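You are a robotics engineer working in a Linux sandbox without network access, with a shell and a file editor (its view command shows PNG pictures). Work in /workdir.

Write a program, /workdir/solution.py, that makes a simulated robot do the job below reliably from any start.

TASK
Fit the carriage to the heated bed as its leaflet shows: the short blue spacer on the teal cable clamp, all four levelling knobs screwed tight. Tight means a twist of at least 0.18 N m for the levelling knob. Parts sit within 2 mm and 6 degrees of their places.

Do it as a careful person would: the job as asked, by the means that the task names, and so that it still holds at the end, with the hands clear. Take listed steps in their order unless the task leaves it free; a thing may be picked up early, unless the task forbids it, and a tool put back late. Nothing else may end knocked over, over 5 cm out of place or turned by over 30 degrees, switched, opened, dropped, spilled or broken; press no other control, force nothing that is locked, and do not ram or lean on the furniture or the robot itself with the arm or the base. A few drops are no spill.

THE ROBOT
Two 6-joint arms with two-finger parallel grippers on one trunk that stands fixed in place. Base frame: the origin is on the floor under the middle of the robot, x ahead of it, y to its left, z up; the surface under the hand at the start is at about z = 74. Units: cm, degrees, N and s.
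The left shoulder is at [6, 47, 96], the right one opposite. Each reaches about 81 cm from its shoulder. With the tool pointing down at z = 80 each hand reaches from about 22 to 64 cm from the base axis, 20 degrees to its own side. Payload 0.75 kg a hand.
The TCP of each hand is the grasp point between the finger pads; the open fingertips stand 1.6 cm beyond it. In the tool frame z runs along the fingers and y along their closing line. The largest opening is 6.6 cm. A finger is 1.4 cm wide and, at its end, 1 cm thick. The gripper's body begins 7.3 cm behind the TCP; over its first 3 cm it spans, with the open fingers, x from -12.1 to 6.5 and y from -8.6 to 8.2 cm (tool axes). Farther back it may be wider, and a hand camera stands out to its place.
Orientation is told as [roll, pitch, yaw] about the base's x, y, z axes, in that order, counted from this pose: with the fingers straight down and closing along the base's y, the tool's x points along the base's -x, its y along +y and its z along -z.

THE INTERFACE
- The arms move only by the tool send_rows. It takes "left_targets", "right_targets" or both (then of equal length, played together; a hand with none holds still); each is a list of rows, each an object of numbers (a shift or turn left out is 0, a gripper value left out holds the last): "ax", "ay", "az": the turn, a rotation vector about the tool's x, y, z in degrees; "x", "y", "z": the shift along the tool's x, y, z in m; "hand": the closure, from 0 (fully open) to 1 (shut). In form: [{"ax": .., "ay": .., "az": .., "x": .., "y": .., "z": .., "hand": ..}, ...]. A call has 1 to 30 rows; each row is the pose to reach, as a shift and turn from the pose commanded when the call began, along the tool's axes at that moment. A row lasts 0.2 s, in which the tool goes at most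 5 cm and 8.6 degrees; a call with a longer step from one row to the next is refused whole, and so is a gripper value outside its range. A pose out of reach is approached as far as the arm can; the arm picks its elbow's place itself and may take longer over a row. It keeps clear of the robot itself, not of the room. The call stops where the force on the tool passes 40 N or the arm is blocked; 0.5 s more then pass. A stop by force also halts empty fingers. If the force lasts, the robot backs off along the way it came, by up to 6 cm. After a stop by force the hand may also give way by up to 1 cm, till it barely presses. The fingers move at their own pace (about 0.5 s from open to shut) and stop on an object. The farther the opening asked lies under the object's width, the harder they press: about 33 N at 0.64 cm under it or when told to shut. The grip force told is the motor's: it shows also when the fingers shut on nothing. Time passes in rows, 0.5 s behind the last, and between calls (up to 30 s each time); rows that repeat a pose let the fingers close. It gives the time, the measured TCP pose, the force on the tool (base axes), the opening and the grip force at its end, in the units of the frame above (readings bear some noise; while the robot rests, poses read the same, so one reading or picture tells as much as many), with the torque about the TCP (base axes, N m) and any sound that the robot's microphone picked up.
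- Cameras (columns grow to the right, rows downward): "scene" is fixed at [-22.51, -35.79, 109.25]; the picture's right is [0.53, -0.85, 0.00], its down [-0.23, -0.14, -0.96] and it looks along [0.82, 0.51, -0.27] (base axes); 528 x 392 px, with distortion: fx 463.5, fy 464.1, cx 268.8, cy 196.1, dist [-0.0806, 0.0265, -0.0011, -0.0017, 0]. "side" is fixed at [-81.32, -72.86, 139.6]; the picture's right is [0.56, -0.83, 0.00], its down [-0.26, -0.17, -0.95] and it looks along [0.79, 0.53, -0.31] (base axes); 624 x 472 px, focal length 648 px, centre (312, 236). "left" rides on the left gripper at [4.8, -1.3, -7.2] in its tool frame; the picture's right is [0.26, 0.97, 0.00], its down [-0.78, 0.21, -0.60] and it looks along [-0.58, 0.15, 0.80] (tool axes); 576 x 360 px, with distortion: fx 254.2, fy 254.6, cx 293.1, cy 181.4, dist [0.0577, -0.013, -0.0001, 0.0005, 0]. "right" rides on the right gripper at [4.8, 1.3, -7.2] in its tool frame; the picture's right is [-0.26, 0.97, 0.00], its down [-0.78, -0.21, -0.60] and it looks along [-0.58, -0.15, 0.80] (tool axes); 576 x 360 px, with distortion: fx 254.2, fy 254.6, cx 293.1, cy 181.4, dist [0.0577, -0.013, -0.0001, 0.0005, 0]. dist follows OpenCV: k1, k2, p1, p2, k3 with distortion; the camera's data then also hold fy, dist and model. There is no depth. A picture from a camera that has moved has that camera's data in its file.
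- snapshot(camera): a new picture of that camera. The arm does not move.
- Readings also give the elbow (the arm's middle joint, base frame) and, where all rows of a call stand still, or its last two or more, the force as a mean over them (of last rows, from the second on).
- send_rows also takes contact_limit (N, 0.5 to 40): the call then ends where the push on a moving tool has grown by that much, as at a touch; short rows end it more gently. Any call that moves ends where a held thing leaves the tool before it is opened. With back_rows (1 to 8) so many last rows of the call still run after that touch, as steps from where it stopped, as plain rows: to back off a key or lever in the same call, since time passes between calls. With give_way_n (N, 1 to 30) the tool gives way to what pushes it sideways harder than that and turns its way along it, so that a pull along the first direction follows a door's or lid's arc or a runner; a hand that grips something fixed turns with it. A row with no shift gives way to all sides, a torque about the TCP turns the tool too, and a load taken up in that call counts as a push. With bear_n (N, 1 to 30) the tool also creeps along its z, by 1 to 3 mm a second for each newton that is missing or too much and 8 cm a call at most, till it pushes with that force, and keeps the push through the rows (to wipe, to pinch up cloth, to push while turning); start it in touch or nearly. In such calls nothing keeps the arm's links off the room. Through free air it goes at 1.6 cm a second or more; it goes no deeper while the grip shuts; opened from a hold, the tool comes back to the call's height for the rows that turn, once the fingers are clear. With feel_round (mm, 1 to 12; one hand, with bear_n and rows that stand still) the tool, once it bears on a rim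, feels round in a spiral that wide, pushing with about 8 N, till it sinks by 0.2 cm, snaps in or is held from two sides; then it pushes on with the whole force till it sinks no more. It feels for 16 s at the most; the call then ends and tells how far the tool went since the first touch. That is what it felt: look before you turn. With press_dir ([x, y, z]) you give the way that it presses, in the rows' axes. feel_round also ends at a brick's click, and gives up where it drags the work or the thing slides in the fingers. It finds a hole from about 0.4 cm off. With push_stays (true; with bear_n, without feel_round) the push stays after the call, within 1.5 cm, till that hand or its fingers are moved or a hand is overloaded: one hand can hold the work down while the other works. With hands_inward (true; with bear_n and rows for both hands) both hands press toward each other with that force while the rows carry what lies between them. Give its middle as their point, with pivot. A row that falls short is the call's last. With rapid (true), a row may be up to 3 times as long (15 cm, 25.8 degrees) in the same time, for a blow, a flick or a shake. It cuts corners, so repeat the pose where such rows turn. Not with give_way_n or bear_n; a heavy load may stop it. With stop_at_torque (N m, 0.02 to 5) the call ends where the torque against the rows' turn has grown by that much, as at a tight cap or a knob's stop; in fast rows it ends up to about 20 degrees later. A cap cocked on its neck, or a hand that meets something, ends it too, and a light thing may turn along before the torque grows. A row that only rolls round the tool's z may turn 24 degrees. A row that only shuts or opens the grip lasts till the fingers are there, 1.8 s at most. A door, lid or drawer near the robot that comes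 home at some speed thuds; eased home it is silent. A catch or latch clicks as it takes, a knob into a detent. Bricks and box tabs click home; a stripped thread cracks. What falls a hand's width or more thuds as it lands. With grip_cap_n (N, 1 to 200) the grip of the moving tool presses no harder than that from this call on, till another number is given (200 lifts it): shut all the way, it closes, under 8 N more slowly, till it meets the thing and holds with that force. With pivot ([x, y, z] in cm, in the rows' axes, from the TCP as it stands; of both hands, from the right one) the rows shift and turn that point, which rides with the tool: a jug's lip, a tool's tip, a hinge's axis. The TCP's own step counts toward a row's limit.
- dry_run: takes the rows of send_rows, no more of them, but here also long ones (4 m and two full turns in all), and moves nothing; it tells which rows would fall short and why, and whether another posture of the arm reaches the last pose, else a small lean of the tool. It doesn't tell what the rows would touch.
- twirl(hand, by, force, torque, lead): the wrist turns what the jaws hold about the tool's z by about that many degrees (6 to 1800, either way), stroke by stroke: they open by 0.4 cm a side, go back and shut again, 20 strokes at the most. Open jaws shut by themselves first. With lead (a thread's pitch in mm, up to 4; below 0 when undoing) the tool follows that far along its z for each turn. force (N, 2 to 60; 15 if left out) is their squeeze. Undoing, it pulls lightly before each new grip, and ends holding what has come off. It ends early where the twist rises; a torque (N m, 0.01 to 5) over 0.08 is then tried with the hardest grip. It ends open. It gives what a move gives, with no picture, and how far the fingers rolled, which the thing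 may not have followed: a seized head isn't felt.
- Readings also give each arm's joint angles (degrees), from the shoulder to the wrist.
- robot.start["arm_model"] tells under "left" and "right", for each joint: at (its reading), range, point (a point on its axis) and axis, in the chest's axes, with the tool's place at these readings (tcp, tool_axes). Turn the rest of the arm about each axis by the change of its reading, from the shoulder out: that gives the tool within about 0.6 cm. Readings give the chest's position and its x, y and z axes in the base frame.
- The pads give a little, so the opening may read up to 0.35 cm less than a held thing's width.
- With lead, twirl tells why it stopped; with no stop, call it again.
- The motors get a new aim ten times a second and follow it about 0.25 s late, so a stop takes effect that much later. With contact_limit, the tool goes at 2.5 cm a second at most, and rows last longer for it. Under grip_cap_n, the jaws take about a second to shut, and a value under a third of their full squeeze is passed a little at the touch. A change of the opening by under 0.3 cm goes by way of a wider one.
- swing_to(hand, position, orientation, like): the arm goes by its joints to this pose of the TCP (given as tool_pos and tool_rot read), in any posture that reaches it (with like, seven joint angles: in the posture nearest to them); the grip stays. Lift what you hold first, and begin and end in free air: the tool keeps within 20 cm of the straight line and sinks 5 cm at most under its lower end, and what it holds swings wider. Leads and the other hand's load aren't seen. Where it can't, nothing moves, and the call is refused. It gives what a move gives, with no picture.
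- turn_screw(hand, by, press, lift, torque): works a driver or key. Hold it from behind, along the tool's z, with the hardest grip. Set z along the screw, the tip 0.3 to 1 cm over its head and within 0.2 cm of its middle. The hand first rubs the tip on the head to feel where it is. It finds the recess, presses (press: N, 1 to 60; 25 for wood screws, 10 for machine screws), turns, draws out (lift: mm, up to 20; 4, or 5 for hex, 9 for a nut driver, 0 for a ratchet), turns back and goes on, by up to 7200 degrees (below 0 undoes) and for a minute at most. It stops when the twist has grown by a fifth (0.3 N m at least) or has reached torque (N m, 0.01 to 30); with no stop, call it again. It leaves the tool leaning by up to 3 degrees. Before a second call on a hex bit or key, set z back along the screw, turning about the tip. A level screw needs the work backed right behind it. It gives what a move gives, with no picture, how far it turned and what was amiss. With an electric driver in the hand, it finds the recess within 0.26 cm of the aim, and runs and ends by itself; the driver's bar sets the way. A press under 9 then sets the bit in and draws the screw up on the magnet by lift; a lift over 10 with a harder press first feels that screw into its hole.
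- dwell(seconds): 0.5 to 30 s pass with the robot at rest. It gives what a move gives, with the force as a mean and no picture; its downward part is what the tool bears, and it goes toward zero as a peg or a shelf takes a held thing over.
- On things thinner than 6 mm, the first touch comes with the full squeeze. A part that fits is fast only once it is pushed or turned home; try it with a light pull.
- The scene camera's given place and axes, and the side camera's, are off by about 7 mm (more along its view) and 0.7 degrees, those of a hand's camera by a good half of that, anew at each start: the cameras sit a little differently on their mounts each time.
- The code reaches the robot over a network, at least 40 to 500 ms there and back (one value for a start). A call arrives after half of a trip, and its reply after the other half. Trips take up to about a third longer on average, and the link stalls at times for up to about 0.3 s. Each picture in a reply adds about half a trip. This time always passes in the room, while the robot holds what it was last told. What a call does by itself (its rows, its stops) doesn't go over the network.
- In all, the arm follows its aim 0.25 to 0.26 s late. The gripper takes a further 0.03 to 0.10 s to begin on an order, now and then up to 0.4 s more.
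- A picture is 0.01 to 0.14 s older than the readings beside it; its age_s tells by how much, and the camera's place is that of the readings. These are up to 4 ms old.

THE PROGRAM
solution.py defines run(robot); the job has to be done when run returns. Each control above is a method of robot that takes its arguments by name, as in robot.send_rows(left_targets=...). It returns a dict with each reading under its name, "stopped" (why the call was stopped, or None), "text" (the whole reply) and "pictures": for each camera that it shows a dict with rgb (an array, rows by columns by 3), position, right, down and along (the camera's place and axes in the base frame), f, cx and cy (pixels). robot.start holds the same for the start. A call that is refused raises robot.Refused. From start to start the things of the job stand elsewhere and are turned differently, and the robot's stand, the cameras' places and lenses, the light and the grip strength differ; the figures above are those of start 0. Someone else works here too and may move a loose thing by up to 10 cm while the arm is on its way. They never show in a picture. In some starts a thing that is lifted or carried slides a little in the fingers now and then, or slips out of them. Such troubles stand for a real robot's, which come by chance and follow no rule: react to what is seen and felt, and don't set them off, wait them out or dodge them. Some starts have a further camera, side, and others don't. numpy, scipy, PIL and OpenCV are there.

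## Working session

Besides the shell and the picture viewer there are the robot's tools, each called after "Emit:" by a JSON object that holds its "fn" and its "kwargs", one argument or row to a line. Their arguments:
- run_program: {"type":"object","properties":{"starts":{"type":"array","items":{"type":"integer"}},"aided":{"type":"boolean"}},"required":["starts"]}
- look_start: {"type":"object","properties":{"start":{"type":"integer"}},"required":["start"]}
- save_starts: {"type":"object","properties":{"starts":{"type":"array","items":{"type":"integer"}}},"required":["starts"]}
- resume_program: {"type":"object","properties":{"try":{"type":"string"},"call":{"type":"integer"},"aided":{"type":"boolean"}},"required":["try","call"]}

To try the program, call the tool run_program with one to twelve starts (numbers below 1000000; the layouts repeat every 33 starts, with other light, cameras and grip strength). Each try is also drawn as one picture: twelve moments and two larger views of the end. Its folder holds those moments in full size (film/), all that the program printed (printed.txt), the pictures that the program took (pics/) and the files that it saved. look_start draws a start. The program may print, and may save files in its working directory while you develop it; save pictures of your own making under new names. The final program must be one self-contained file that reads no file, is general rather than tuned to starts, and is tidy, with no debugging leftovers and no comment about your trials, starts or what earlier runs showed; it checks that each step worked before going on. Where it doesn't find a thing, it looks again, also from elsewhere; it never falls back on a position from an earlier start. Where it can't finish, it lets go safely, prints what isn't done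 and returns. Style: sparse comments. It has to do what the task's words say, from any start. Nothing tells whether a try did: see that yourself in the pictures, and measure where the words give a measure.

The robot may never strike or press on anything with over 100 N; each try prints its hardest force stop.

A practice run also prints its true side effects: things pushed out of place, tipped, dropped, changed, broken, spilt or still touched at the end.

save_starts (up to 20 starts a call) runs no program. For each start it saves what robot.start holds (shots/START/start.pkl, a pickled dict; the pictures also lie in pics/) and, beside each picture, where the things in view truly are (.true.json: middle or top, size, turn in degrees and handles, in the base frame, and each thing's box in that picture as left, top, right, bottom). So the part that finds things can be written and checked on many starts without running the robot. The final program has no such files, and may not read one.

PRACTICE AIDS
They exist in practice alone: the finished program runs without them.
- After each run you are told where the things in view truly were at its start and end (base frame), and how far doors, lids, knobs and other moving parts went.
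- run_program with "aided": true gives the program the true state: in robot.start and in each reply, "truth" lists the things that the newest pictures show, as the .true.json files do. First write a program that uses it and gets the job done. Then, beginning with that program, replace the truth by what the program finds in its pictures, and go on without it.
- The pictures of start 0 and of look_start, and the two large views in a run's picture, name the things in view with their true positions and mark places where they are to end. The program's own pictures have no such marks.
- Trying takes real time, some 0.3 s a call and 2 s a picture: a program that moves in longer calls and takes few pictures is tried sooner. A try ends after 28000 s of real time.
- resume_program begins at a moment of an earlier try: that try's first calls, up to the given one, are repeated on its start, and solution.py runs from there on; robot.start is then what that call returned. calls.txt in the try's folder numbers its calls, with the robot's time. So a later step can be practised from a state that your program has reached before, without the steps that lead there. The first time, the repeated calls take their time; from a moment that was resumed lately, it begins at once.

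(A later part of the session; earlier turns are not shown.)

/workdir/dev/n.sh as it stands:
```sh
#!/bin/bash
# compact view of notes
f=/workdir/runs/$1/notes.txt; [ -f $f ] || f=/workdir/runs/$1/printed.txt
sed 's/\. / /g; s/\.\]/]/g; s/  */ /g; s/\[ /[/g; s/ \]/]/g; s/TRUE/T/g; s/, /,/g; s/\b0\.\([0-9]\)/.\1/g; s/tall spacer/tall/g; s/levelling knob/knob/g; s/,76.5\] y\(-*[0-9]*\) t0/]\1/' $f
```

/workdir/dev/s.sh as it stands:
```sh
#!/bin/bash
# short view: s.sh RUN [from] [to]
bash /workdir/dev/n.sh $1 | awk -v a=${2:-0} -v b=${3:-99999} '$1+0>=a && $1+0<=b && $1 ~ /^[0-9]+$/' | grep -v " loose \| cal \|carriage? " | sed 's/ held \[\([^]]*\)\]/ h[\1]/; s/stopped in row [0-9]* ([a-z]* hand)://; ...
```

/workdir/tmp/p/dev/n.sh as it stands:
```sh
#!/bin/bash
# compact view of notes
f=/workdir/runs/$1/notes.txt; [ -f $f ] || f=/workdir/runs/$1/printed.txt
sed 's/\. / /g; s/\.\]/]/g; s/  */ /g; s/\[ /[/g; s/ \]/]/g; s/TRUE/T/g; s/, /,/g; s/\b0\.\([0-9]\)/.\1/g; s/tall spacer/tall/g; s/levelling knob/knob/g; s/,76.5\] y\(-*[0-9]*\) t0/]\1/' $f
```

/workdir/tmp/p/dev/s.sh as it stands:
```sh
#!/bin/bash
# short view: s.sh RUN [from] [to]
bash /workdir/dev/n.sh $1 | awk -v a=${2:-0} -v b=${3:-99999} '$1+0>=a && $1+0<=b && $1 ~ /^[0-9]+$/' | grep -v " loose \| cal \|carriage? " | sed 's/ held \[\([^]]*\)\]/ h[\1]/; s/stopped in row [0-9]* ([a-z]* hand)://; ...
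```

```bash
cd /workdir && grep -n "held thing" -B3 runs/019_start7/notes.txt | cut -c1-260; cat tmp/plan.py; W=200 bash dev/s.sh 020_start2 240 352; ls shots | head -50
```

```text
52- 318  626 stroke 2188.72 0.16 [35.7   6.94 79.94] F[2.2, -4.8, -0.7] T[0.06, 0.17, -0.16] gap3.54 ['stopped in row 3 (left hand): the torque grew by the amount asked; the commanded pose is now th'] TRUE [36.1, 8.3, 78.2] y5 t0 TRUE [42.4, 1.0, 76.5] y-91 t0
53- 321  628 firm -0.10 115.06 113.87 F[2.4, -8.0, 6.6] T[0.34, 0.28, 0.1] gap3.42  TRUE [36.1, 8.3, 78.2] y5 t0 TRUE [42.4, 1.0, 76.5] y-91 t0
54- 322  630 firm -0.28 110.78 108.87 F[1.6, -9.2, 5.4] T[0.28, 0.26, 0.28] gap3.38  TRUE [36.1, 8.3, 78.2] y5 t0 TRUE [42.4, 1.0, 76.5] y-91 t0
55: 323  631 STOPPED F[2.1, -2.0, -0.5] T[0.15, 0.1, -0.03] gap0.00 ['stopped in row 2 (left hand): the held thing left the tool; the commanded pose is now the measu']
56: 323  631 firm 0.03 104.89 104.89 F[2.1, -2.0, -0.5] T[0.15, 0.1, -0.03] gap0.00 ['stopped in row 2 (left hand): the held thing left the tool; the commanded pose is now the measu'] TRUE [36.8, 9.2, 78.2] y2 t0 TRUE [42.7, 1.6, 76.5] y-94 t0
import sys,json,glob; sys.path.insert(0,'/workdir/dev')
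from replay import *
def layout(s):
    st=pickle.load(open(f'/workdir/shots/{s}/start.pkl','rb')); job=Job(Fake(st)); th={}
    for f in glob.glob(f'/workdir/shots/{s}/pics/*.true.json'):
        for t in json.load(open(f))['things']: th[(t['name'],tuple(t['centre']))]=t
    T=list(th.values()); b=[t for t in T if t['name']=='heated bed'][0]['centre']
    job.home=job.rig.bed=pose((b[0]-.4,b[1],75.3))
    for t in T:
        k={'tall spacer':TALL,'short spacer':SHORT,'levelling knob':KNOB,'bed carriage':CARRIAGE}.get(t['name'])
        if k is CARRIAGE: job.loose.append(Thing(k,pose(np.array(t['centre'])+.2*UP,turn(UP,t['yaw']-90))))
        elif k: job.loose.append(Thing(k,k.settled(pose(t['centre'],turn((0,1,0),t['tilt']*np.sign(t['centre'][0]-b[0]))))))
    job.working=job.rig.right
    return job
if __name__=='__main__':
  for s in map(int,sys.argv[1:]):
    job=layout(s); t0=time.time(); out=[]
    def slide(goal): out.append('SLIDE%s'%(goal[:2,3]-job.home[:2,3])); job.rig.bed=goal
    job.slide=slide
    for kind in (TALL,TALL,TALL,SHORT,CARRIAGE,KNOB,KNOB,KNOB,KNOB):
        screws=job.within_reach(job.free_screws(KNOB)) if kind is KNOB else [k for k in job.free_screws(TALL,SHORT) if (k==0)==(kind is SHORT)]
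        arm,thing=job.choose(kind,screws); txt=kind.name[0].upper()+str((thing.place-job.home[:3,3])[:2].round())
        for n in range(3):
            cost,arm,held=job.plan(thing,screws)
            if arm is None: txt+=' NOPLAN'; screw=screws[0] if screws else 0; job.loose.remove(thing); break
            job.working=arm; job.loose.remove(thing)
            c,place,screw=job.destination(arm,kind,kind.squared(held),screws,job.blocks())
            txt+=' %s%.0f(%.0f)>%s'%(arm.side[0],lean_of(held),cost,screw if place is not None else 'NOPLACE')
            if screw is not None: break
            thing=Thing(kind,pose(carry(job.rig.bed,job.stage()+kind.height/2*UP))); job.loose.append(thing)
        job.fitted.append(Thing(kind,ON_SCREWS if kind is CARRIAGE else pose(SCREWS[screw]+(2.95 if kind is KNOB else 1.8-kind.height/2)*UP)))
        out.append(txt)
    print(s,job.home[:2,3],' | '.join(out),'%.0fs'%(time.time()-t0),flush=True)
 240 568 STOPPED F[-6.8,5.2,2.2] T[-.26,-.22,.01] gap1.46 ['the left tool went since the first touch: [-.05,.02,-2.05]',' it sank and bears again,or is held from two sides; the commanded']
 241 568 offset [-.16 .15 -2.16] .22 h[.63 .05 1.58] 39.55 10 .53 bed 129 .92 F [-6.8 5.2 2.2] T [57.6,8.0,76.5] y6 t3 T [51.9,.8]-91
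 245 573 confirm True short spacer [.03 .01 .01] 1.37 35 .56 T [57.6,8.0]6 T [51.9,.8,76.5]
 245 573 CHECKPOINT carriage
 251 590 inspect carriage <[54.47 -25.48 76.98] z[-0 -.1 .99] y104> [.99] T [53.5,-25.4,76.8] y14 t6
 251 590 plan carriage 18.79 right <[.39 0 1.3] z[-.57 -0 -.82] y90>
 254 596 hover carriage [-.21 -.12 -.03] 119 .84 lean 35.00 right
 255 601 at [.21 .08 .13] F[-1.8,-.5,1.9] T[-.17,.03,-.17] gap6.16 
 256 606 at [-.08 .05 -.04] F[-.7,.2,2.0] T[-.17,.05,-.16] gap6.16 
 259 610 picked <[.47 0 1.34] z[-.58 0 -.82] y90> <[.48 .17 1.74] z[-.59 -.02 -.8] y89> 60 .53 F[-.2,-1.2,-7.4] T[.11,-.19,.09] gap4.37 
 259 610 destination 13.15 <[0 0 3.1] z[0 0 1] y180> 0
 263 620 offset [-.04 -.24 .1] .25 [.19 .05 .01 .16] h[.58 0 1.27] 34.95 83 .81 bed 40 .78 F [4.4 3.2 2.3] T [51.4,1.1,79.4] y89 t1 T [51.9,.8]-91
 265 624 sight first 37 .67
 265 624 offset [-.08 -.23 .14] .28 [.27 .11 .02 .18] h[.58 .01 1.27] 34.93 81 .79 bed 42 .75 F [-6.2 -6.7 .7] T [51.4,1.1,79.4] y89 t1 T [51.9,.8]-91
 267 628 offset [-.04 -.05 .29] .09 [.3 .28 .28 .31] h[.58 .01 1.28] 34.91 80 .78 bed 53 .79 F [-.8 -.8 1.6] T [51.5,1.3,79.6] T [51.9,.8]-91
 269 631 offset [.07 .1 -.03] .12 [-.06 -.02 .01 -.03] h[.59 .01 1.26] 35.44 80 .78 bed 46 .79 F [3 .1 8.9] T [51.6,1.5,79.2] T [51.9,.9]-91
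 270 640 STOPPED F[-.4,-.7,3.2] T[.02,-.13,-.06] gap4.37 ['the right tool went since the first touch: [-.08,-.6,-1.09]',' it sank and bears again,or is held from two sides; the commande']
 271 640 sight first 20 .43
 271 640 offset [.71 -.54 -1.08] .96 [-1.12 -1.07 -1.04 -1.09] h[.59 .01 1.22] 36.07 80 .78 bed 47 .80 F [-.4 -.7 3.2] T [51.5,.9,78.2] T [51.9,.9]-91
 274 646 sight first 33 .53
 274 646 offset [-.95 -.29 1.28] 1.13 [1.27 1.44 1.29 1.13] h[.72 .38 .69] 35.57 73 .74 bed 57 .72 F [2.6 3.2 2.5] T [50.9,1.5,80.2] T [51.8,.8]-91
 276 650 offset [.47 .45 .14] .85 [.08 -.03 .19 .3] h[.58 .02 1.22] 35.88 81 .79 bed 53 .96 F [-4 -3.8 3.4] T [52.0,1.8,79.4] y88 t1 T [51.8,.8]-91
 278 653 offset [.06 .01 .64] .07 [.59 .67 .69 .62] h[.58 .02 1.22] 35.87 82 .80 bed 58 .83 F [4.5 3.5 1.8] T [51.5,1.4,79.9] T [51.8,.8]-91
 280 657 offset [.19 .09 -.04] .29 [-.07 -.02 -0 -.05] h[.59 .01 1.21] 36.25 81 .79 bed 47 .80 F [-3.6 -6.8 10.1] T [51.7,1.5,79.2] T [51.9,.8]-91
 282 675 reset [-.01 .01 -.01 .03 .05 -.12] F[.9,-1.0,7.7] T[-.24,.13,.13] gap4.38 
 283 675 offset [.14 -.33 -.03] .58 [-.07 -.02 .01 -.04] h[.56 .02 1.1] 37.25 83 .81 bed 45 .83 F [.9 -1 7.7] T [51.6,1.1,79.2] T [51.9,.9]-91
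 286 681 offset [-.13 -.24 -.04] .31 [-.08 -.03 .01 -.04] h[.55 .01 1.1] 36.58 81 .79 bed 48 .72 F [-3.1 -6 11.1] T [51.4,1.2,79.2] T [51.9,.9]-91
 288 685 offset [-.01 -.39 -.15] .43 [-.17 -.14 -.13 -.17] h[.53 .01 1.11] 35.80 82 .81 bed 45 .80 F [-4.2 -7 9.2] T [51.5,1.0,79.1] T [51.9,.9]-91
 290 688 sight first 48 .68
 290 688 TROUBLE the bed isn't to be seen
 300 711 confirm False carriage [.18 .01 .06] 1.46 29 .15 T [53.2,-25.5,76.8] y12 t6 T [51.9,.9]-91
 302 714 confirm False carriage [.08 -.02 .03] 1.10 31 .16 T [53.2,-25.5,76.8] y12 t6 T [51.9,.9]-91
 304 717 confirm False carriage [.15 .07 .05] 2.12 16 .09 T [53.2,-25.5,76.8] y12 t6 T [51.9,.9]-91
 306 722 confirm False carriage [-.07 -.39 -.25] 3.05 68 .30 T [53.2,-25.5,76.8] y12 t6 T [51.9,.9]-91
 306 722 CHECKPOINT carriage
 311 733 inspect carriage <[54.21 -25.38 76.99] z[-0 -.1 .99] y102> [.99] T [53.2,-25.5,76.8] y12 t6
 311 733 plan carriage inf None None
 311 733 TROUBLE there is no way to take hold of a carriage
 316 743 CHECKPOINT carriage
 321 754 inspect carriage <[54.21 -25.41 76.98] z[-0 -.1 .99] y102> [.98] T [53.2,-25.5,76.8] y12 t6
 321 754 plan carriage inf None None
 321 754 TROUBLE there is no way to take hold of a carriage
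 326 763 CHECKPOINT carriage
 331 775 inspect carriage <[54.19 -25.41 76.96] z[-0 -.1 .99] y102> [.99] T [53.2,-25.5,76.8] y12 t6
 331 775 plan carriage inf None None
 331 775 TROUBLE there is no way to take hold of a carriage
 336 784 CHECKPOINT carriage
 341 796 inspect carriage <[54.23 -25.39 76.96] z[-0 -.1 .99] y102> [.98] T [53.2,-25.5,76.8] y12 t6
 341 796 plan carriage inf None None
 341 796 TROUBLE there is no way to take hold of a carriage
 346 805 CHECKPOINT carriage
 351 816 inspect carriage <[54.21 -25.39 76.93] z[-0 -.1 .99] y102> [.99] T [53.2,-25.5,76.8] y12 t6
 351 816 plan carriage inf None None
 351 816 TROUBLE there is no way to take hold of a carriage
 351 816 FAILED Traceback (most recent call last):
 351 816 cpu 56.25
0
1
10
11
12
13
14
15
16
17
18
19
2
20
21
22
23
24
25
26
27
28
29
3
30
31
32
4
5
6
7
8
9
```

Emit:
{"fn": "look_start", "kwargs": {
  "start": 2
}}

```text
t: 0.0
left_tool_pos: [35.21, 22.59, 102.2]
left_tool_rot: [0.4, 0.4, 0.0]
left_contact_force: [-0.3, -0.7, 0.0]
left_wrist_torque: [0.01, -0.04, 0.0]
left_finger_gap: 6.61
left_gripper_force: 0.1
left_joint angles: [39.9, 4.8, 0.0, 91.4, 0.0, 84.4, 39.8]
left_elbow: [12.67, 41.62, 125.35]
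right_tool_pos: [28.81, -3.65, 108.14]
right_tool_rot: [-0.7, 0.3, 0.0]
right_contact_force: [-1.2, -1.4, -0.9]
right_wrist_torque: [0.02, 0.03, -0.02]
right_finger_gap: 6.58
right_gripper_force: 0.0
right_joint angles: [62.2, 31.8, 0.0, 39.3, 0.0, 109.7, 62.2]
right_elbow: [15.76, -28.22, 118.45]
chest position: [0.0, 0.0, 96.01]
chest axes: [[1.0, 0.0, 0.0], [0.0, 1.0, 0.0], [0.0, 0.0, 1.0]]
pictures: runs/026_start2/pics/000_scene.png, runs/026_start2/pics/000_right.png, runs/026_start2/pics/000_left.png, runs/026_start2/pics/000_side.png
```

```bash
cd /workdir; wc -l src/*; cat src/h_job.py
```

```text
  106 src/a_geom.py
  191 src/b_view.py
  134 src/c_models.py
  258 src/c_parts.py
  293 src/d_arm.py
  147 src/e_rig.py
   88 src/f_room.py
  259 src/g_job.py
  484 src/h_job.py
   16 src/i_run.py
 1976 total


# ---------------------------------------------------------------- the job

THREAD_RUN = 0.44  # how far a knob goes down from its first catch to its seat
TURNING_GRIP = pose((0, 0, TIP), TOOL_DOWN)  # keeps the fingertips well above the carriage
ROLL_LIMIT = 163
AMPLE_TWIST = 0.42  # as read, with the wrist's friction


def seated(kind, screw):
    return Thing(kind, pose(SCREWS[screw] + (kind.seat + kind.height / 2) * UP))


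def wound_back(arm, place):
    """A knob at this place, turned so that the hand on it has its wrist wound back."""
    return Thing(KNOB, pose(place, turn(UP, arm.bearing(place) + ROLL_LIMIT)))


class Job(Bench):
    turned = 0  #D

    # ---- planning

    def stage(self):
        return STAGE + DECK * UP * len(of(CARRIAGE, self.fitted))

    def stance(self, arm, kind, held, foot, drop, reach, blocks):
        """Cost and bed-frame pose of the best way to stand a held part on a point of the bed."""
        places = np.array([ON_SCREWS @ pose(rotation=turn(UP, a)) for a in (0, 180)]
                          if kind is CARRIAGE else stances(kind, held, foot))
        tools = self.rig.bed @ places @ inverse(held)
        eyes = (places @ inverse(held) @ inverse(arm.hand))[:, :3, 3]
        costs = strain(arm, tools, reach) + norm(eyes[:, :2]) / 4 + 8 * ramp(eyes[:, 2] - places[:, 2, 3], 7, 3) ** 2
        if kind is KNOB and drop > 0:
            roll = wrist_roll(arm, tools)
            costs += np.where(roll < -20, np.inf, 2 * ramp(roll, 60, -20))
        costs += squeeze(clearance(shifted(tools, -drop * UP), gripper_points(kind.opening), blocks))
        k = cheapest(arm, tools, costs)
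        return (np.inf, None) if k is None else (costs[k], places[k])

    def destination(self, arm, kind, held, screws, blocks=()):
        """Cost, pose and screw for a held part; the screw is None where it has to be set down first."""
        if kind is CARRIAGE:
            return *self.stance(arm, kind, held, None, 0, WORK_REACH, blocks), 0
        lean = lean_of(held)
        cost, place = self.stance(arm, kind, held, self.stage(), -0.15, PICK_REACH, blocks)
        options = [(cost / 2 + 14 + max(-32 - lean, lean - 42, 0) / 3, place, None)]
        if kind is KNOB and abs(lean) < 6 and abs(held[0, 3]) < 0.3:
            held = pose(held[:3, 3], TOOL_DOWN)
        elif kind is KNOB or not -33 < lean < 36:
            screws = []
        for screw in screws:
            tip = SCREWS[screw] + SCREW_TOP * UP
            drop = SCREW_TOP - kind.seat - 0.2 * (kind is not KNOB)
            options.append((*self.stance(arm, kind, held, tip, drop, WORK_REACH, blocks), screw))
        return min(options, key=lambda option: option[0])

    def plan(self, thing, screws):
        """Cost, arm and in-hand pose of the best way to pick a thing up."""
        kind, blocks = thing.kind, self.blocks(but=thing)
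        tools, leans = grasps(thing)
        tools[:, 2, 3] -= self.height_error(thing, blocks)
        room = squeeze(clearance(tools, gripper_points(kind.opening), blocks)) + 1.5 * (np.arange(len(tools)) % 2)
        tools[:, 2, 3] += self.height_error(thing, blocks)
        best = (np.inf, None, None)
        for arm in self.rig.arms:
            costs = strain(arm, tools, PICK_REACH) + room + 2 * (arm is not self.working)
            for lean in sorted(set(leans), key=lambda lean: costs[leans == lean].min()):
                k = cheapest(arm, tools, np.where((leans == lean) & (costs < best[0]), costs, np.inf))
                if k is not None:
                    held = inverse(tools[k]) @ thing.pose
                    cost = costs[k] + self.destination(arm, kind, kind.squared(held), screws)[0]
                    best = min(best, (cost, arm, held), key=lambda option: option[0])
        return best

    def height_error(self, thing, blocks):
        """How far a thing that lies flat seems to be above what bears it."""
        if thing.kind is CARRIAGE or 0.1 < thing.pose[2, 2] < 0.99:
            return 0
        foot = pose(thing.place - thing.kind.rise(thing.pose[:3, 2]) * UP)
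        return np.clip(clearance(foot[None], np.zeros((1, 3)), blocks)[0] / 3, -1, 1)

    def choose(self, kind, screws):
        for lookouts in (LOOKOUTS, MORE_LOOKOUTS):
            if not of(kind, self.loose):
                self.mirages = []
                self.survey(lookouts, kind)
        options = []
        for thing in of(kind, self.loose):
            cost, arm, _ = self.plan(thing, screws)
            x, y, _ = carry(inverse(self.home), thing.place)
            cost = min(cost, 60) + 40 * (x > 21.5) + np.hypot(x + 8, y + 3) / 6 + 25 * thing.tries
            options.append((cost, arm, thing))
        if not options:
            raise Trouble(f"no {kind.name} was found")
        _, arm, thing = min(options, key=lambda option: option[0])
        thing.tries += 1
        return arm or self.nearer(thing.place), thing

    # ---- handling

    def close_on(self, arm, thing, held):
        """Has a last look at a thing from just above it, comes down and grips it."""
        kind = thing.kind
        arm.approach(shifted(thing.pose @ inverse(held), 2.4 * UP), gap=kind.opening)
        view = arm.snap()
        fit = kind.fit(view, inverse(view.camera), thing.pose, spread([0.4, 0.4, 0.25], 2))
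        note("hover", kind.name, fit.pose[:3, 3] - thing.place, fit.hits, fit.share, "lean", lean_of(held), arm.side)  #D
        if fit.share < 0.45:
            thing.range = 20
            self.notice(view)
            raise Trouble(f"the {kind.name} is no longer there")
        thing.pose = fit.pose if kind is CARRIAGE else pose(fit.pose[:3, 3], thing.pose[:3, :3])
        goal = thing.pose @ inverse(held)
        for _ in range(3):
            miss = arm.approach(goal, 2.4, free=False)[:3]
            note("at", miss @ goal[:3, :3], felt(arm))  #D
            if (np.abs(miss @ goal[:3, :3]) < (0.17, 0.35, 0.25)).all():
                break
            arm.slack.drift(1)
            arm.slack.learn(APPROACH_WAY, arm.aimed - arm.q, APPROACH_WAY * (miss[2] < 0.1))
        held = inverse(arm.tool) @ thing.pose
        held[1, 3] = 0
        arm.fingers(0)
        if not arm.holds(kind):
            raise Trouble(f"the {kind.name} wasn't caught ({arm.gap:.2f} cm)")
        self.held = Thing(kind, kind.squared(held))

    def pick(self, arm, thing, held):
        self.use(arm)
        self.travel(arm, shifted(thing.pose @ inverse(held), 4.5 * UP), gap=thing.kind.opening, rest=0)
        self.close_on(arm, thing, held)
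        self.loose.remove(thing)
        self.origin = thing, arm.tool
        held = self.held.pose  #D
        arm.lift(4)
        self.snap(arm)
        note("picked", held, self.held.pose, self.held.fit.hits, self.held.fit.share, felt(arm))  #D

    def fetch(self, kind, screws):
        """Gets a part into a hand that can fit it: the arm, the part's pose there, and its screw."""
        arm, thing = self.choose(kind, screws)
        for _ in range(4):
            self.inspect(arm, thing)
            self.leave_if_on_screw(thing)
            cost, arm, held = self.plan(thing, screws)
            note("plan", kind.name, float(cost), arm and arm.side, held)  #D
            if arm is None:
                raise Trouble(f"there is no way to take hold of a {kind.name}")
            self.pick(arm, thing, held)
            cost, place, screw = self.destination(arm, kind, self.held.pose, screws, self.blocks())
            note("destination", float(cost), place, screw)  #D
            if place is None:
                raise Trouble(f"the {kind.name} can't be brought to the bed")
            if screw is not None:
                return arm, place, screw
            thing = self.set_down(arm, place)
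            arm = self.plan(thing, screws)[1] or arm
        raise Trouble(f"no good hold on a {kind.name} was found")

    def leave_if_on_screw(self, thing):
        aside = norm((SCREWS - carry(inverse(self.rig.bed), thing.place))[:, :2])
        if thing.kind is not CARRIAGE and aside.min() < 0.4 and thing.pose[2, 2] > 0.99:
            if aside.argmin() in self.free_screws(thing.kind):
                self.pending = seated(thing.kind, aside.argmin())
            self.loose.remove(thing)
            raise Trouble(f"the {thing.kind.name} is on a screw already")

    def tool_for(self, place):
        held = self.held.pose
        if self.held.kind is KNOB and abs(lean_of(held)) < 6:
            held = pose(held[:3, 3], TOOL_DOWN)
        return self.rig.bed @ place @ inverse(held)

    def offset(self, arm, place):
        """How far the held thing is from a place: sideways, at the worst of its holes, and upward."""
        holes = SCREWS if self.held.kind is CARRIAGE else -self.held.kind.height / 2 * UP[None]
        miss = carry(inverse(self.rig.bed) @ arm.tool @ self.held.pose, holes) - carry(place, holes)
        note("   offset", miss.mean(0), norm(miss[:, :2]).max(), miss[:, 2] if len(miss) > 1 else "", "held", self.held.pose[:3, 3], lean_of(self.held.pose), self.held.fit.hits, self.held.fit.share, "bed", self.rig.fit.hits, self.rig.fit.share, "F", np.array(arm.reply[arm.side + "_contact_force"]), truth(self.held.kind.name, arm.tool[:3, 3]), truth("heated bed", arm.tool[:3, 3]))  #D
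        return norm(miss[:, :2]).max(), miss[:, 2]

    def bring(self, arm, place):
        for last in (False, True):
            self.travel(arm, shifted(self.tool_for(place), 2.3 * UP), rest=0)
            arm.approach(shifted(self.tool_for(place), 1.3 * UP))
            if self.sight(arm) or last:
                return
            self.find_bed(arm)

    def align(self, arm, place, tolerance):
        """Holds the thing just over a place; gives its height there."""
        for attempt in range(6):
            arm.approach(shifted(self.tool_for(place), HOVER * UP))
            self.sight(arm)
            aside, above = self.offset(arm, place)
            touching = above.max() < 0.05
            if aside < tolerance + 0.03 * attempt + 0.1 * touching and above.max() < HOVER + 0.35:
                return max(above.mean(), 0)
        raise Trouble(f"the {self.held.kind.name} couldn't be brought over its place")

    def let_go(self, arm):
        arm.ease()
        arm.fingers(min(arm.gap + 1.6, FULL_GAP))
        self.held = self.origin = None
        arm.lift(3.5)

    def set_down(self, arm, place):
        thing = Thing(self.held.kind, pose(carry(self.rig.bed, place[:3, 3])))
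        self.bring(arm, place)
        arm.sink(self.align(arm, place, 0.3) + 0.1)
        self.rig.loosen(0.05, 0.3)
        self.loose.append(thing)
        self.let_go(arm)
        return thing

    def put_back(self, arm):
        thing, tool = self.origin
        arm.lift(2.5)
        self.travel(arm, shifted(tool, 3.4 * UP))
        arm.approach(tool, 2.4, free=False)
        self.loose.append(thing)
        self.let_go(arm)

    def lies(self, arm, place, within, below):
        """Whether the held thing, pressed down, is centred on a place and no higher than `below`."""
        self.rig.loosen(0.1, 0.5)
        within += 0.15 * (not self.sight(arm))
        aside, above = self.offset(arm, place)
        return aside < within and above.max() < below

    def lower(self, arm, place, push, depth):
        """Brings the held thing down over the screws' tips till it has gone on by `depth`."""
        self.bring(arm, place)
        for _ in range(3):
            arm.sink(self.align(arm, place, 0.1) + push)
            if self.lies(arm, place, 0.55, -depth):
                return
            arm.seek()
            if self.lies(arm, place, 0.55, -depth):
                return
            arm.lift(2)
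        raise Trouble(f"the {self.held.kind.name} didn't go on")

    def start_thread(self, arm, place):
        """Presses the held knob on its screw's tip and gives it a first turn."""
        self.bring(arm, place)
        for _ in range(4):
            arm.sink(self.align(arm, place, 0.1) + 0.55)
            if self.lies(arm, place, 0.22, 0.25):
                self.turned = arm.q[5] + ROLL_LIMIT  #D
                arm.roll(arm.aimed[5] + ROLL_LIMIT)
                if self.lies(arm, place, 0.35, 0.25):
                    return
                arm.ease()
                arm.roll(arm.aimed[5] - ROLL_LIMIT)
            arm.lift(2)
        raise Trouble("the knob didn't take the thread")

    def shows(self, view, part):
        """Whether a picture shows a part in its seat."""
        fit = part.kind.fit(view, inverse(view.camera) @ self.rig.bed, part.pose, spread(0.2, 2))
        miss = fit.pose[:3, 3] - part.place
        note("confirm", view.on_bed, part.kind.name, miss, between(fit.pose[:3, 2], UP), fit.hits, fit.share, truth(part.kind.name, carry(self.rig.bed, part.place)), truth("heated bed", miss))  #D
        miss[2] -= 0 if part.tight else np.clip(miss[2], 0, THREAD_RUN)
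        return view.on_bed and fit.share > 0.45 and norm(miss) < 0.3 and between(fit.pose[:3, 2], UP) < 5

    def views_of(self, arm, part):
        yield self.snap(arm, search=True)
        for aside in (0, 50, -50):
            view = self.look(arm, carry(self.rig.bed, part.place), aside, 6, 9)
            yield view if view.on_bed else self.look(arm, self.rig.bed[:3, 3], aside, 9, 15, search=True)

    def confirm(self, arm):
        """Lists the part that was being fitted as fitted, if a picture shows it so."""
        part, self.pending = self.pending, None
        self.rig.loosen(0.1, 0.5)
        self.fitted.append(part)
        if not any(self.shows(view, part) for view in self.views_of(arm, part)):
            self.fitted.remove(part)
        return part in self.fitted

    def free_screws(self, *kinds):
        taken = [t.place for t in self.fitted if t.kind in kinds]
        return [k for k, screw in enumerate(SCREWS) if all(norm((place - screw)[:2]) > 1 for place in taken)]

    # ---- the leaflet's steps

    def fit_spacer(self, kind):
        screws = [k for k in self.free_screws(TALL, SHORT) if (k == 0) == (kind is SHORT)]
        arm, place, screw = self.fetch(kind, screws)
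        self.pending = seated(kind, screw)
        self.lower(arm, place, 0.8, 0.4)

    def fit_carriage(self, kind):
        arm, seat, _ = self.fetch(kind, [])
        self.pending = Thing(kind, seat)
        self.lower(arm, shifted(seat, (SCREW_TOP - SPACER_TOP) * UP), 0.95, 0.5)

    def fit_knob(self, kind):
        slack = [t for t in of(KNOB, self.fitted) if not t.tight]
        if slack:
            arm = self.return_to(slack[0])
        else:
            arm, place, screw = self.fetch(kind, self.within_reach(self.free_screws(KNOB)))
            self.pending = seated(kind, screw)
            self.start_thread(arm, place)
            self.regrip(arm)
        self.tighten(arm, resists=bool(slack))
        self.pending.tight = True

    def return_to(self, knob):
        """Takes hold of a knob that is on its screw already; gives the arm."""
        self.within_reach([norm(SCREWS - knob.place).argmin()])
        arm = self.nearer(carry(self.rig.bed, knob.place))
        self.look(arm, carry(self.rig.bed, knob.place), 0, 6, 9)
        thing = wound_back(arm, carry(self.rig.bed, knob.place + THREAD_RUN / 2 * UP))
        self.travel(arm, shifted(thing.pose @ inverse(TURNING_GRIP), 3.5 * UP))
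        self.fitted.remove(knob)
        self.pending = knob
        self.close_on(arm, thing, TURNING_GRIP)
        return arm

    def regrip(self, arm):
        """Lifts off the held knob, winds the wrist back and takes hold again."""
        thing = wound_back(arm, carry(arm.tool, self.held.place))
        self.let_go(arm)
        arm.roll(arm.aimed[5] - ROLL_LIMIT)
        self.close_on(arm, thing, TURNING_GRIP)

    def tighten(self, arm, resists):
        """Screws the held knob down, stroke by stroke, till it is firm in a fresh grip."""
        for _ in range(14):
            arm.sink(0.45)
            start = arm.q[5]  #D
            if resists and self.firm(arm):
                self.turned += start - arm.q[5]; note("stroke", float(self.turned), arm.twist)  #D
                return
            resists = not arm.roll(arm.aimed[5] + ROLL_LIMIT, 12, stop_at_torque=0.13)
            self.turned += start - arm.q[5]; note("stroke", float(self.turned), arm.twist, arm.tool[:3, 3] - carry(self.rig.bed, self.pending.place), felt(arm), truth("knob", arm.tool[:3, 3]), truth("heated bed", arm.tool[:3, 3]))  #D
            self.regrip(arm)
        raise Trouble("a knob didn't get tight")

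    def firm(self, arm):
        """Turns on in small steps; True once the twist is ample."""
        for _ in range(16):
            before = arm.twist
            if not arm.roll(5) or not arm.holds(KNOB):
                raise Trouble("the hold on the knob was lost")
            note("firm", arm.twist, arm.q[5], arm.aimed[5], felt(arm), truth("knob", arm.tool[:3, 3]), truth("heated bed", arm.tool[:3, 3]))  #D
            if (before + arm.twist) / 2 > AMPLE_TWIST:
                return True
        return False

    # ---- shifting the bed

    def served(self, bed, shifts, screws):
        """For each shift of the bed, which screws one upright hand can reach, along with the stage."""
        def reaches(arm, point, limit):
            return arm.chain.stretch(upright(carry(bed, point + 4.5 * UP), 0) + moves) < limit

        moves = np.zeros((len(shifts), 4, 4))
        moves[:, :3, 3] = shifts
        borne = [carry(inverse(self.home), carry(bed, SCREWS[k]) + shifts)[:, 0] > -13 for k in screws]
        return np.transpose([on & np.any([reaches(arm, SCREWS[k], WORK_REACH - 0.4) & reaches(arm, STAGE, PICK_REACH - 0.7)
                                          for arm in self.rig.arms], 0) for k, on in zip(screws, borne)])

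    def within_reach(self, screws):
        """The screws whose knobs can be fitted now; slides the bed where there are none."""
        for last in (False, False, True):
            now = self.served(self.rig.bed, np.zeros((1, 3)), screws)[0]
            if now.any():
                return [k for k, served in zip(screws, now) if served]
            if last:
                raise Trouble("a screw is out of reach")
            shifts = grid(np.arange(-11.5, 1, 0.5), np.arange(-9, 4.1, 0.5), [0]) @ self.home[:3, :3].T
            places, doubt = self.home[:3, 3] + shifts, grid((-0.9, 0.9), (-0.9, 0.9), [0])
            count = np.all([self.served(self.home, shifts + d, screws) for d in doubt], 0).sum(1)
            costs = norm(places - self.rig.bed[:3, 3]) - 30 * (count > 0) - 3 * count
            for thing in self.loose:
                costs += 8 * (np.abs(thing.place - places)[:, :2].max(1) < PLATE_HALF + 2.3)
            self.slide(shifted(self.home, shifts[costs.argmin()]))

    def slide(self, goal):
        """Slides the bed over the board by the carriage's belt block."""
        carriage = of(CARRIAGE, self.fitted)[0]
        tools = grasps(Thing(CARRIAGE, self.rig.bed @ carriage.pose))[0][::2]
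        ends = goal @ inverse(self.rig.bed) @ tools
        room = squeeze(clearance(tools, gripper_points(CARRIAGE.opening), self.blocks(but=carriage)))
        options = []
        for arm in self.rig.arms:
            costs = strain(arm, tools, PICK_REACH - 0.5) + strain(arm, ends, PICK_REACH - 0.5) + room
            k = cheapest(arm, tools, costs)
            if k is not None:
                options.append((costs[k], arm, inverse(self.rig.bed) @ tools[k]))
        if not options:
            raise Trouble("the bed can't be shifted")
        _, arm, grasp = min(options, key=lambda option: option[0])
        note("slide", goal[:3, 3] - self.rig.bed[:3, 3], arm.side, grasp)  #D
        self.use(arm)
        self.travel(arm, shifted(self.rig.bed @ grasp, 3.5 * UP), gap=CARRIAGE.opening)
        self.sight(arm)
        arm.approach(self.rig.bed @ grasp, 2.4, free=False)
        arm.fingers(0)
        if not arm.holds(CARRIAGE):
            raise Trouble("the belt block wasn't caught")
        grasp = inverse(self.rig.bed) @ arm.tool
        aim = goal @ grasp
        for _ in range(3):
            arm.move(aim, step=0.5)
            miss = difference(goal @ grasp, arm.tool) * (1, 1, 0, 0, 0, 1)
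            note("sliding", miss, felt(arm), truth("heated bed", goal[:3, 3]))  #D
            if norm(miss[:2]) < 0.35 or arm.chain.posture(shifted(aim, miss[:3])) is None:
                break
            aim = shifted(aim, np.clip(miss[:3], -1.2, 1.2))
        moved = arm.tool @ inverse(grasp)
        self.rig.bed = pose((*moved[:2, 3], goal[2, 3]), turn(UP, heading(moved[:, 0]) - heading(goal[:, 0])) @ goal[:3, :3])
        self.rig.loosen(0.4, 2)
        arm.ease()
        arm.fingers(CARRIAGE.opening)
        arm.lift(4)
        if not self.sight(arm):
            self.find_bed(arm)
        note("slid", self.rig.bed[:3, 3] - goal[:3, 3], truth("heated bed", goal[:3, 3]))  #D

    # ---- the whole

    def free_hand(self):
        arm = self.working
        if self.origin and arm.holds(self.held.kind):
            self.put_back(arm)
        else:
            self.let_go(arm)

    def recover(self):
        """Frees the hand after a mishap and takes stock of the bed."""
        self.free_hand()
        self.rig.loosen(0.3, 1)
        if self.pending:
            self.confirm(self.working)
        if not self.look(self.working, self.rig.bed[:3, 3], 0, 9, 13).on_bed:
            self.find_bed(self.working)

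    def to_do(self):
        """The kinds of part still to be fitted, in the leaflet's order."""
        return [kind for kind, count in COUNTS.items() if sum(t.tight for t in of(kind, self.fitted)) < count]

    def next_step(self):
        """Fits one part, or at the end puts the bed back in its place; False when all is done."""
        away = difference(self.rig.bed, self.home)
        if self.to_do():
            kind = self.to_do()[0]
            checkpoint(self, kind.name)  #D
            {CARRIAGE: self.fit_carriage, KNOB: self.fit_knob}.get(kind, self.fit_spacer)(kind)
            self.let_go(self.working)
            if not self.confirm(self.working):
                raise Trouble(f"a {kind.name} isn't in its place")
        elif norm(away[:2]) > 3 or abs(away[5]) > 15 * DEG:
            self.slide(self.home)
        else:
            return False
        return True

    def work(self):
        mishaps = 0
        for _ in range(60):
            try:
                if mishaps:
                    self.recover()
                if not self.next_step():
                    return
                mishaps = 0
            except Trouble as trouble:
                note("TROUBLE", trouble)  #D
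                mishaps += 1
                if mishaps > 7:
                    raise
        raise Trouble("too much went wrong")

    def withdraw(self):
        """Ends with empty hands, clear of the work."""
        if self.held or self.working.gap < FULL_GAP - 0.3:
            self.free_hand()
        self.park(self.working)
```

```bash
cd /workdir; cat src/g_job.py; cat src/i_run.py
```

```text
# ---------------------------------------------------------------- looking

STAGE = np.array([-4.9, 0, 0])
HOVER = 0.45
TABLE_MIDDLE = np.array([44, 3, PLATE_HEIGHT])
OVERVIEWS = ((50, 10, 21), (0, 10, 20), (-50, 10, 21), (0, 18, 26), (-90, 12, 24), (90, 12, 24))
PICK_REACH, WORK_REACH = 59.6, 58.8
ON_SCREWS = pose((DECK + BLOCK[2]) * UP)
LOOKOUTS = [(-9, 27), (4, 30), (16, 26), (14, 6), (-11, 7), (-11, -7), (14, -8), (3, -26)]
MORE_LOOKOUTS = [(26, 26), (-4, 38), (12, 38), (-14, 20), (0, 15), (0, 0), (0, -15), (-8, -32), (14, -32)]


def of(kind, things):
    return [thing for thing in things if thing.kind is kind]


class Bench:
    """What is known of the things on the table, and the moves that keep clear of them."""

    def __init__(self, robot):
        self.rig = Rig(robot)
        self.home = None
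        self.loose, self.fitted = [], []  # in the base frame; in the bed's frame
        self.mirages = []
        self.held = None  # in the working tool's frame
        self.origin = None  # the held thing as it lay, and the tool's pose on it
        self.pending = None  # a part that may have reached its seat
        self.working = self.rig.right

    def blocks(self, but=None):
        things = [(t.kind, t.pose) for t in self.loose if t is not but]
        things += [(t.kind, self.rig.bed @ t.pose) for t in self.fitted if t is not but]
        depth = carry(inverse(self.home), but.place)[0] if but in self.loose else 0
        return furniture(self.home, depth) + bed_blocks(self.rig.bed) + [b for kind, T in things for b in kind.blocks(T)]

    def park(self, arm):
        goal = upright((32, np.copysign(34, arm.chain.shoulder[1]), 99), 0)
        if self.home is None:
            arm.move(goal, step=4, rest=0)
        else:
            self.travel(arm, goal, rest=0)

    def use(self, arm):
        if self.working is not arm:
            self.park(self.working)
        self.working = arm

    def travel(self, arm, goal, gap=None, rest=2):
        """Goes up, across and down, at the lowest height that is clear."""
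        points = gripper_points(arm.gap if gap is None else max(gap, arm.gap))
        if self.held:
            points = np.concatenate([points] + [carry(self.held.pose, hull) for hull in self.held.kind.hulls])
        blocks, ways = self.blocks(), []
        for height in self.rig.bed[2, 3] + np.array([7.5, 10, 13, 17, 23]):
            vias = [shifted(T, max(0, height - T[2, 3]) * UP) for T in (arm.tool, goal)]
            try:
                start = arm.route(vias[:1], 2)[-1]
                poses = np.array([arm.chain.forward(q) for q in arm.path(start, vias[1], 1.5)])
            except Trouble:
                continue
            ways.append((min(clearance(poses, points, blocks).min(), 2.5), -height, vias))
            if ways[-1][0] == 2.5:
                break
        if not ways:
            raise Trouble(f"the {arm.side} arm has no way there")
        room, _, vias = max(ways, key=lambda way: way[:2])
        if room < 2.5: note("travel room", float(room), vias[0][2, 3], vias[1][2, 3])  #D
        arm.move(*vias, goal, step=2.5 if self.held else 3.5, gap=gap, rest=rest)

    def snap(self, arm, search=False):
        """A picture, which also brings the held thing and the rig up to date."""
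        view = arm.snap()
        if self.held:
            self.refit_held(view)
        self.rig.model = ASSEMBLED if of(CARRIAGE, self.fitted) else BARE
        clear = copy.copy(view)
        if self.held:
            clear.hide(arm.hand @ self.held.pose, self.held.kind.hulls)
        for thing in self.fitted:
            if thing.kind is not CARRIAGE:
                clear.hide(inverse(view.camera) @ self.rig.bed @ thing.pose, thing.kind.hulls)
        view.on_bed = self.rig.refine(clear) or search and self.rig.locate(clear)
        view.camera = clear.camera
        return view

    def sight(self, arm):
        """Whether the bed is seen from here; tries again in case the arm was still settling."""
        if self.snap(arm).on_bed:
            return True
        note("sight first", self.rig.fit.hits, self.rig.fit.strays, self.rig.fit.count)  #D
        arm.rest()
        return self.snap(arm).on_bed

    def refit_held(self, view):
        kind, best = self.held.kind, None
        for x, z, lean in ((0, 0, 0), (0, 0.5, 0), (0.5, 0.3, 0), (-0.5, 0.3, 0), (0, 0.2, 20), (0, 0.2, -20)):
            guess = pose(self.held.place * (1, 0, 1) + (x, 0, z), turn((0, 1, 0), lean) @ self.held.pose[:3, :3])
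            fit = kind.fit(view, view.arm.hand, guess, kind.PLAY)
            best = fit if best is None or fit.share > best.share else best
            if best.share > 0.78:
                break
        self.held.fit = best  #D
        if not view.arm.holds(kind) or best.share < 0.35:
            note("held lost", view.gap, best.hits, best.share)  #D
            raise Trouble(f"the {kind.name} isn't in the hand")
        self.held.pose = kind.squared(best.pose)

    def look(self, arm, target, aside, back, height, search=False):
        self.use(arm)
        goal = arm.viewpoint(target, aside, back, height)
        while clearance(goal[None], gripper_points(FULL_GAP), self.blocks())[0] < 1.5 and height < 25:
            height += 1.5
            goal = arm.viewpoint(target, aside, back, height)
        self.travel(arm, goal, gap=FULL_GAP)
        view = self.snap(arm, search)
        self.notice(view)
        return view

    def nearer(self, point):
        return min(self.rig.arms, key=lambda arm: norm(point - arm.chain.shoulder))

    def find_bed(self, arm):
        self.use(arm)
        for aside, back, height in ((0, 9, 14),) + OVERVIEWS:
            self.travel(arm, arm.viewpoint(self.rig.bed[:3, 3], aside, back, height))
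            if self.snap(arm, search=True).on_bed:
                return
        raise Trouble("the heated bed was lost from sight")

    def first_views(self, arm):
        """Pictures from high over the table, till they show the fingers and the bed."""
        arm.move(arm.viewpoint(TABLE_MIDDLE + (0, np.copysign(30, arm.chain.shoulder[1]), 0), 0, 10, 20), gap=FULL_GAP)
        views, adjusted = [arm.snap()], False
        for aside, back, height in OVERVIEWS:
            arm.move(arm.viewpoint(TABLE_MIDDLE, aside, back, height), gap=FULL_GAP)
            views.append(arm.snap())
            adjusted = adjusted or len(views) > 3 and self.rig.adjust_camera(arm, views)
            if adjusted and any(self.rig.locate(view) for view in views):
                return views
        raise Trouble("the heated bed wasn't found")

    def calibrate(self):
        views, rig = [], self.rig
        for arm in rig.arms:
            arm.reset()
        for arm in rig.arms:
            self.use(arm)
            views += self.first_views(arm)
            self.home = rig.bed
            for aside, back, height in ((-60, 9, 12), (0, 8, 10), (60, 9, 12)):
                views.append(self.look(arm, rig.bed[:3, 3], aside, back, height))
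                note("cal", arm.side, views[-1].on_bed, rig.fit.hits, rig.fit.share)  #D
        if rig.relearn(views) < 7:
            raise Trouble("the bed wasn't seen well enough to work from")
        self.home, self.loose = rig.bed, []
        for view in views:
            view.camera = view.arm.camera(view.q)
            self.notice(view)
        note("calibrated", rig.bed, rig.left.errors, rig.right.errors, truth("heated bed", rig.bed[:3, 3]))  #D

    def plausible(self, kind, point):
        x, y, _ = carry(inverse(self.home), point)
        on_bed = carry(inverse(self.rig.bed), point)
        taken = [t.place for t in of(kind, self.fitted)] + [np.zeros(3)] * (kind is TALL)
        return (-18 < x < (33 if y > 19 else 22.5) and abs(y) < 46
                and all(norm((on_bed - place)[:2]) > 1.2 + 2 * kind.radius * any(place) for place in taken)
                and all(norm(point - place) > 1.5 for place in self.mirages))

    def resting(self, view, uv):
        """Where parts seen at these pixels would lie: on the fitted carriage, or else on the board."""
        low, high = (view.on_level(uv, self.rig.bed[2, 3] + z) for z in (0.2, DECK + KNOB.height / 2))
        on_deck = carriage_cover(1.0)(carry(inverse(self.rig.bed), high)[:, :2]) & bool(of(CARRIAGE, self.fitted))
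        return np.where(on_deck[:, None], high, low)

    def notice(self, view):
        """Brings the list of loose round parts into line with a picture."""
        eye = view.camera[:3, 3]

        def agree(spot, thing):
            ray = unit(spot - eye)
            level_miss = (spot + ray * (thing.place[2] - spot[2]) / ray[2] - thing.place)[:2]
            return norm(level_miss) < 1.2 + 0.4 * thing.kind.radius + 0.02 * norm(spot - eye)

        for kind in (k for k in (TALL, SHORT, KNOB) if len(of(k, self.fitted)) < COUNTS[k]):
            spots = [p for p in kind.spots(view, lambda uv: self.resting(view, uv)) if norm(p - eye) < 48]
            for thing in of(kind, self.loose):
                in_view = view.sees(view.pixels(carry(thing.pose, kind.hulls[0] * 1.5))).all()
                if in_view and norm(thing.place - eye) < thing.range + 6 and not any(agree(p, thing) for p in spots):
                    self.loose.remove(thing)
            for spot in spots:
                near = [t for t in of(kind, self.loose) if agree(spot, t)]
                whole = view.sees(view.pixels(spot + kind.hulls[0])).all()
                if not near and self.plausible(kind, spot):
                    near = [Thing(kind, pose(spot))]
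                    self.loose += near
                for thing in near[:1]:
                    if norm(spot - eye) + 15 * (not whole) < thing.range:
                        thing.pose, thing.range = pose(spot), norm(spot - eye) + 15 * (not whole)

    def notice_carriage(self, view):
        around = view.on_level([view.centre * (1, 0.7)], self.home[2, 3] + 1.2)[0]
        fits = [CARRIAGE.fit(view, inverse(view.camera), shifted(guess, BLOCK[2] * UP), spread([1, 1, 0.6], 5))
                for guess in CARRIAGE.guesses(view, around)]
        fit = max(fits, key=lambda f: f.hits * f.share)
        note("carriage?", fit.pose, fit.hits, fit.share, truth("carriage", fit.pose[:3, 3]))  #D
        if fit.hits > 50 and fit.share > 0.55:
            self.loose = [t for t in self.loose if t.kind is not CARRIAGE] + [Thing(CARRIAGE, fit.pose)]

    def missing(self, kind):
        return COUNTS[kind] - len(of(kind, self.loose + self.fitted))

    def survey(self, lookouts, wanted=None):
        """Looks over the table; with `wanted`, only till such a part is found."""
        targets = carry(self.home, [(x, y, 0) for x, y in lookouts])
        for target in sorted(targets, key=lambda p: self.nearer(p) is not self.working):
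            view = self.look(self.nearer(target), target, 0, 10, 17)
            if self.missing(CARRIAGE) > 0 and (wanted is CARRIAGE or target[1] < self.home[1, 3] - 20):
                self.notice_carriage(view)
            if of(wanted, self.loose):
                break
        for t in self.loose: note("  loose", t.kind.name, t.place - self.home[:3, 3], t.range)  #D

    def inspect(self, arm, thing):
        """Finds out from two close pictures how a thing lies."""
        kind = thing.kind
        back, height = (7, 11) if kind is CARRIAGE else (5.5, 6.5)
        views = [self.look(arm, thing.place, aside, back, height) for aside in (45, -45)]
        if thing not in self.loose:
            raise Trouble(f"the {kind.name} is no longer there")
        if kind is CARRIAGE:
            guesses = [thing.pose]
        else:
            guesses = [pose(sighted(kind, views, thing.place), R) for R in kind.postures()]
        results = []
        for guess in guesses:
            first = kind.fit(views[0], inverse(views[0].camera), guess, spread(0.3, [10, 10, 3]))
            second = kind.fit(views[1], inverse(views[1].camera), first.pose, first.doubt + spread(0.15, 2))
            results.append(((first.share + second.share) / 2, second))
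        share, fit = max(results, key=lambda result: result[0])
        note("inspect", kind.name, fit.pose, np.array([r[0] for r in results]), truth(kind.name, thing.place))  #D
        if share < 0.5:
            self.loose.remove(thing)
            self.mirages.append(thing.place)
            raise Trouble(f"what looked like a {kind.name} isn't one")
        thing.pose, thing.range = kind.settled(fit.pose), 0


def sighted(kind, views, place):
    """Where the lines of sight to a part's patches meet."""
    weight, pull = 0.02 * np.eye(3), 0.02 * place
    for view in views:
        for spot in sorted(kind.spots(view, lambda uv: view.on_level(uv, place[2])), key=lambda p: norm(p - place))[:1]:
            if norm(spot - place) < 2.5:
                ray = unit(spot - view.camera[:3, 3])
                across = np.eye(3) - np.outer(ray, ray)
                weight, pull = weight + across, pull + across @ spot
    return np.linalg.solve(weight, pull)


def run(robot):
    job = Job(robot)
    try:
        job.calibrate()
        job.survey(LOOKOUTS)
        job.work()
    except Trouble as trouble:
        print(f"Stopped: {trouble}.")
    try:
        job.withdraw()
    except Trouble as trouble:
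        print(f"The hands may not be clear: {trouble}.")
    left = ", ".join(kind.name for kind in job.to_do())
    print(f"Not done: {left}." if left else "The carriage is fitted and all four knobs are tight.")
```

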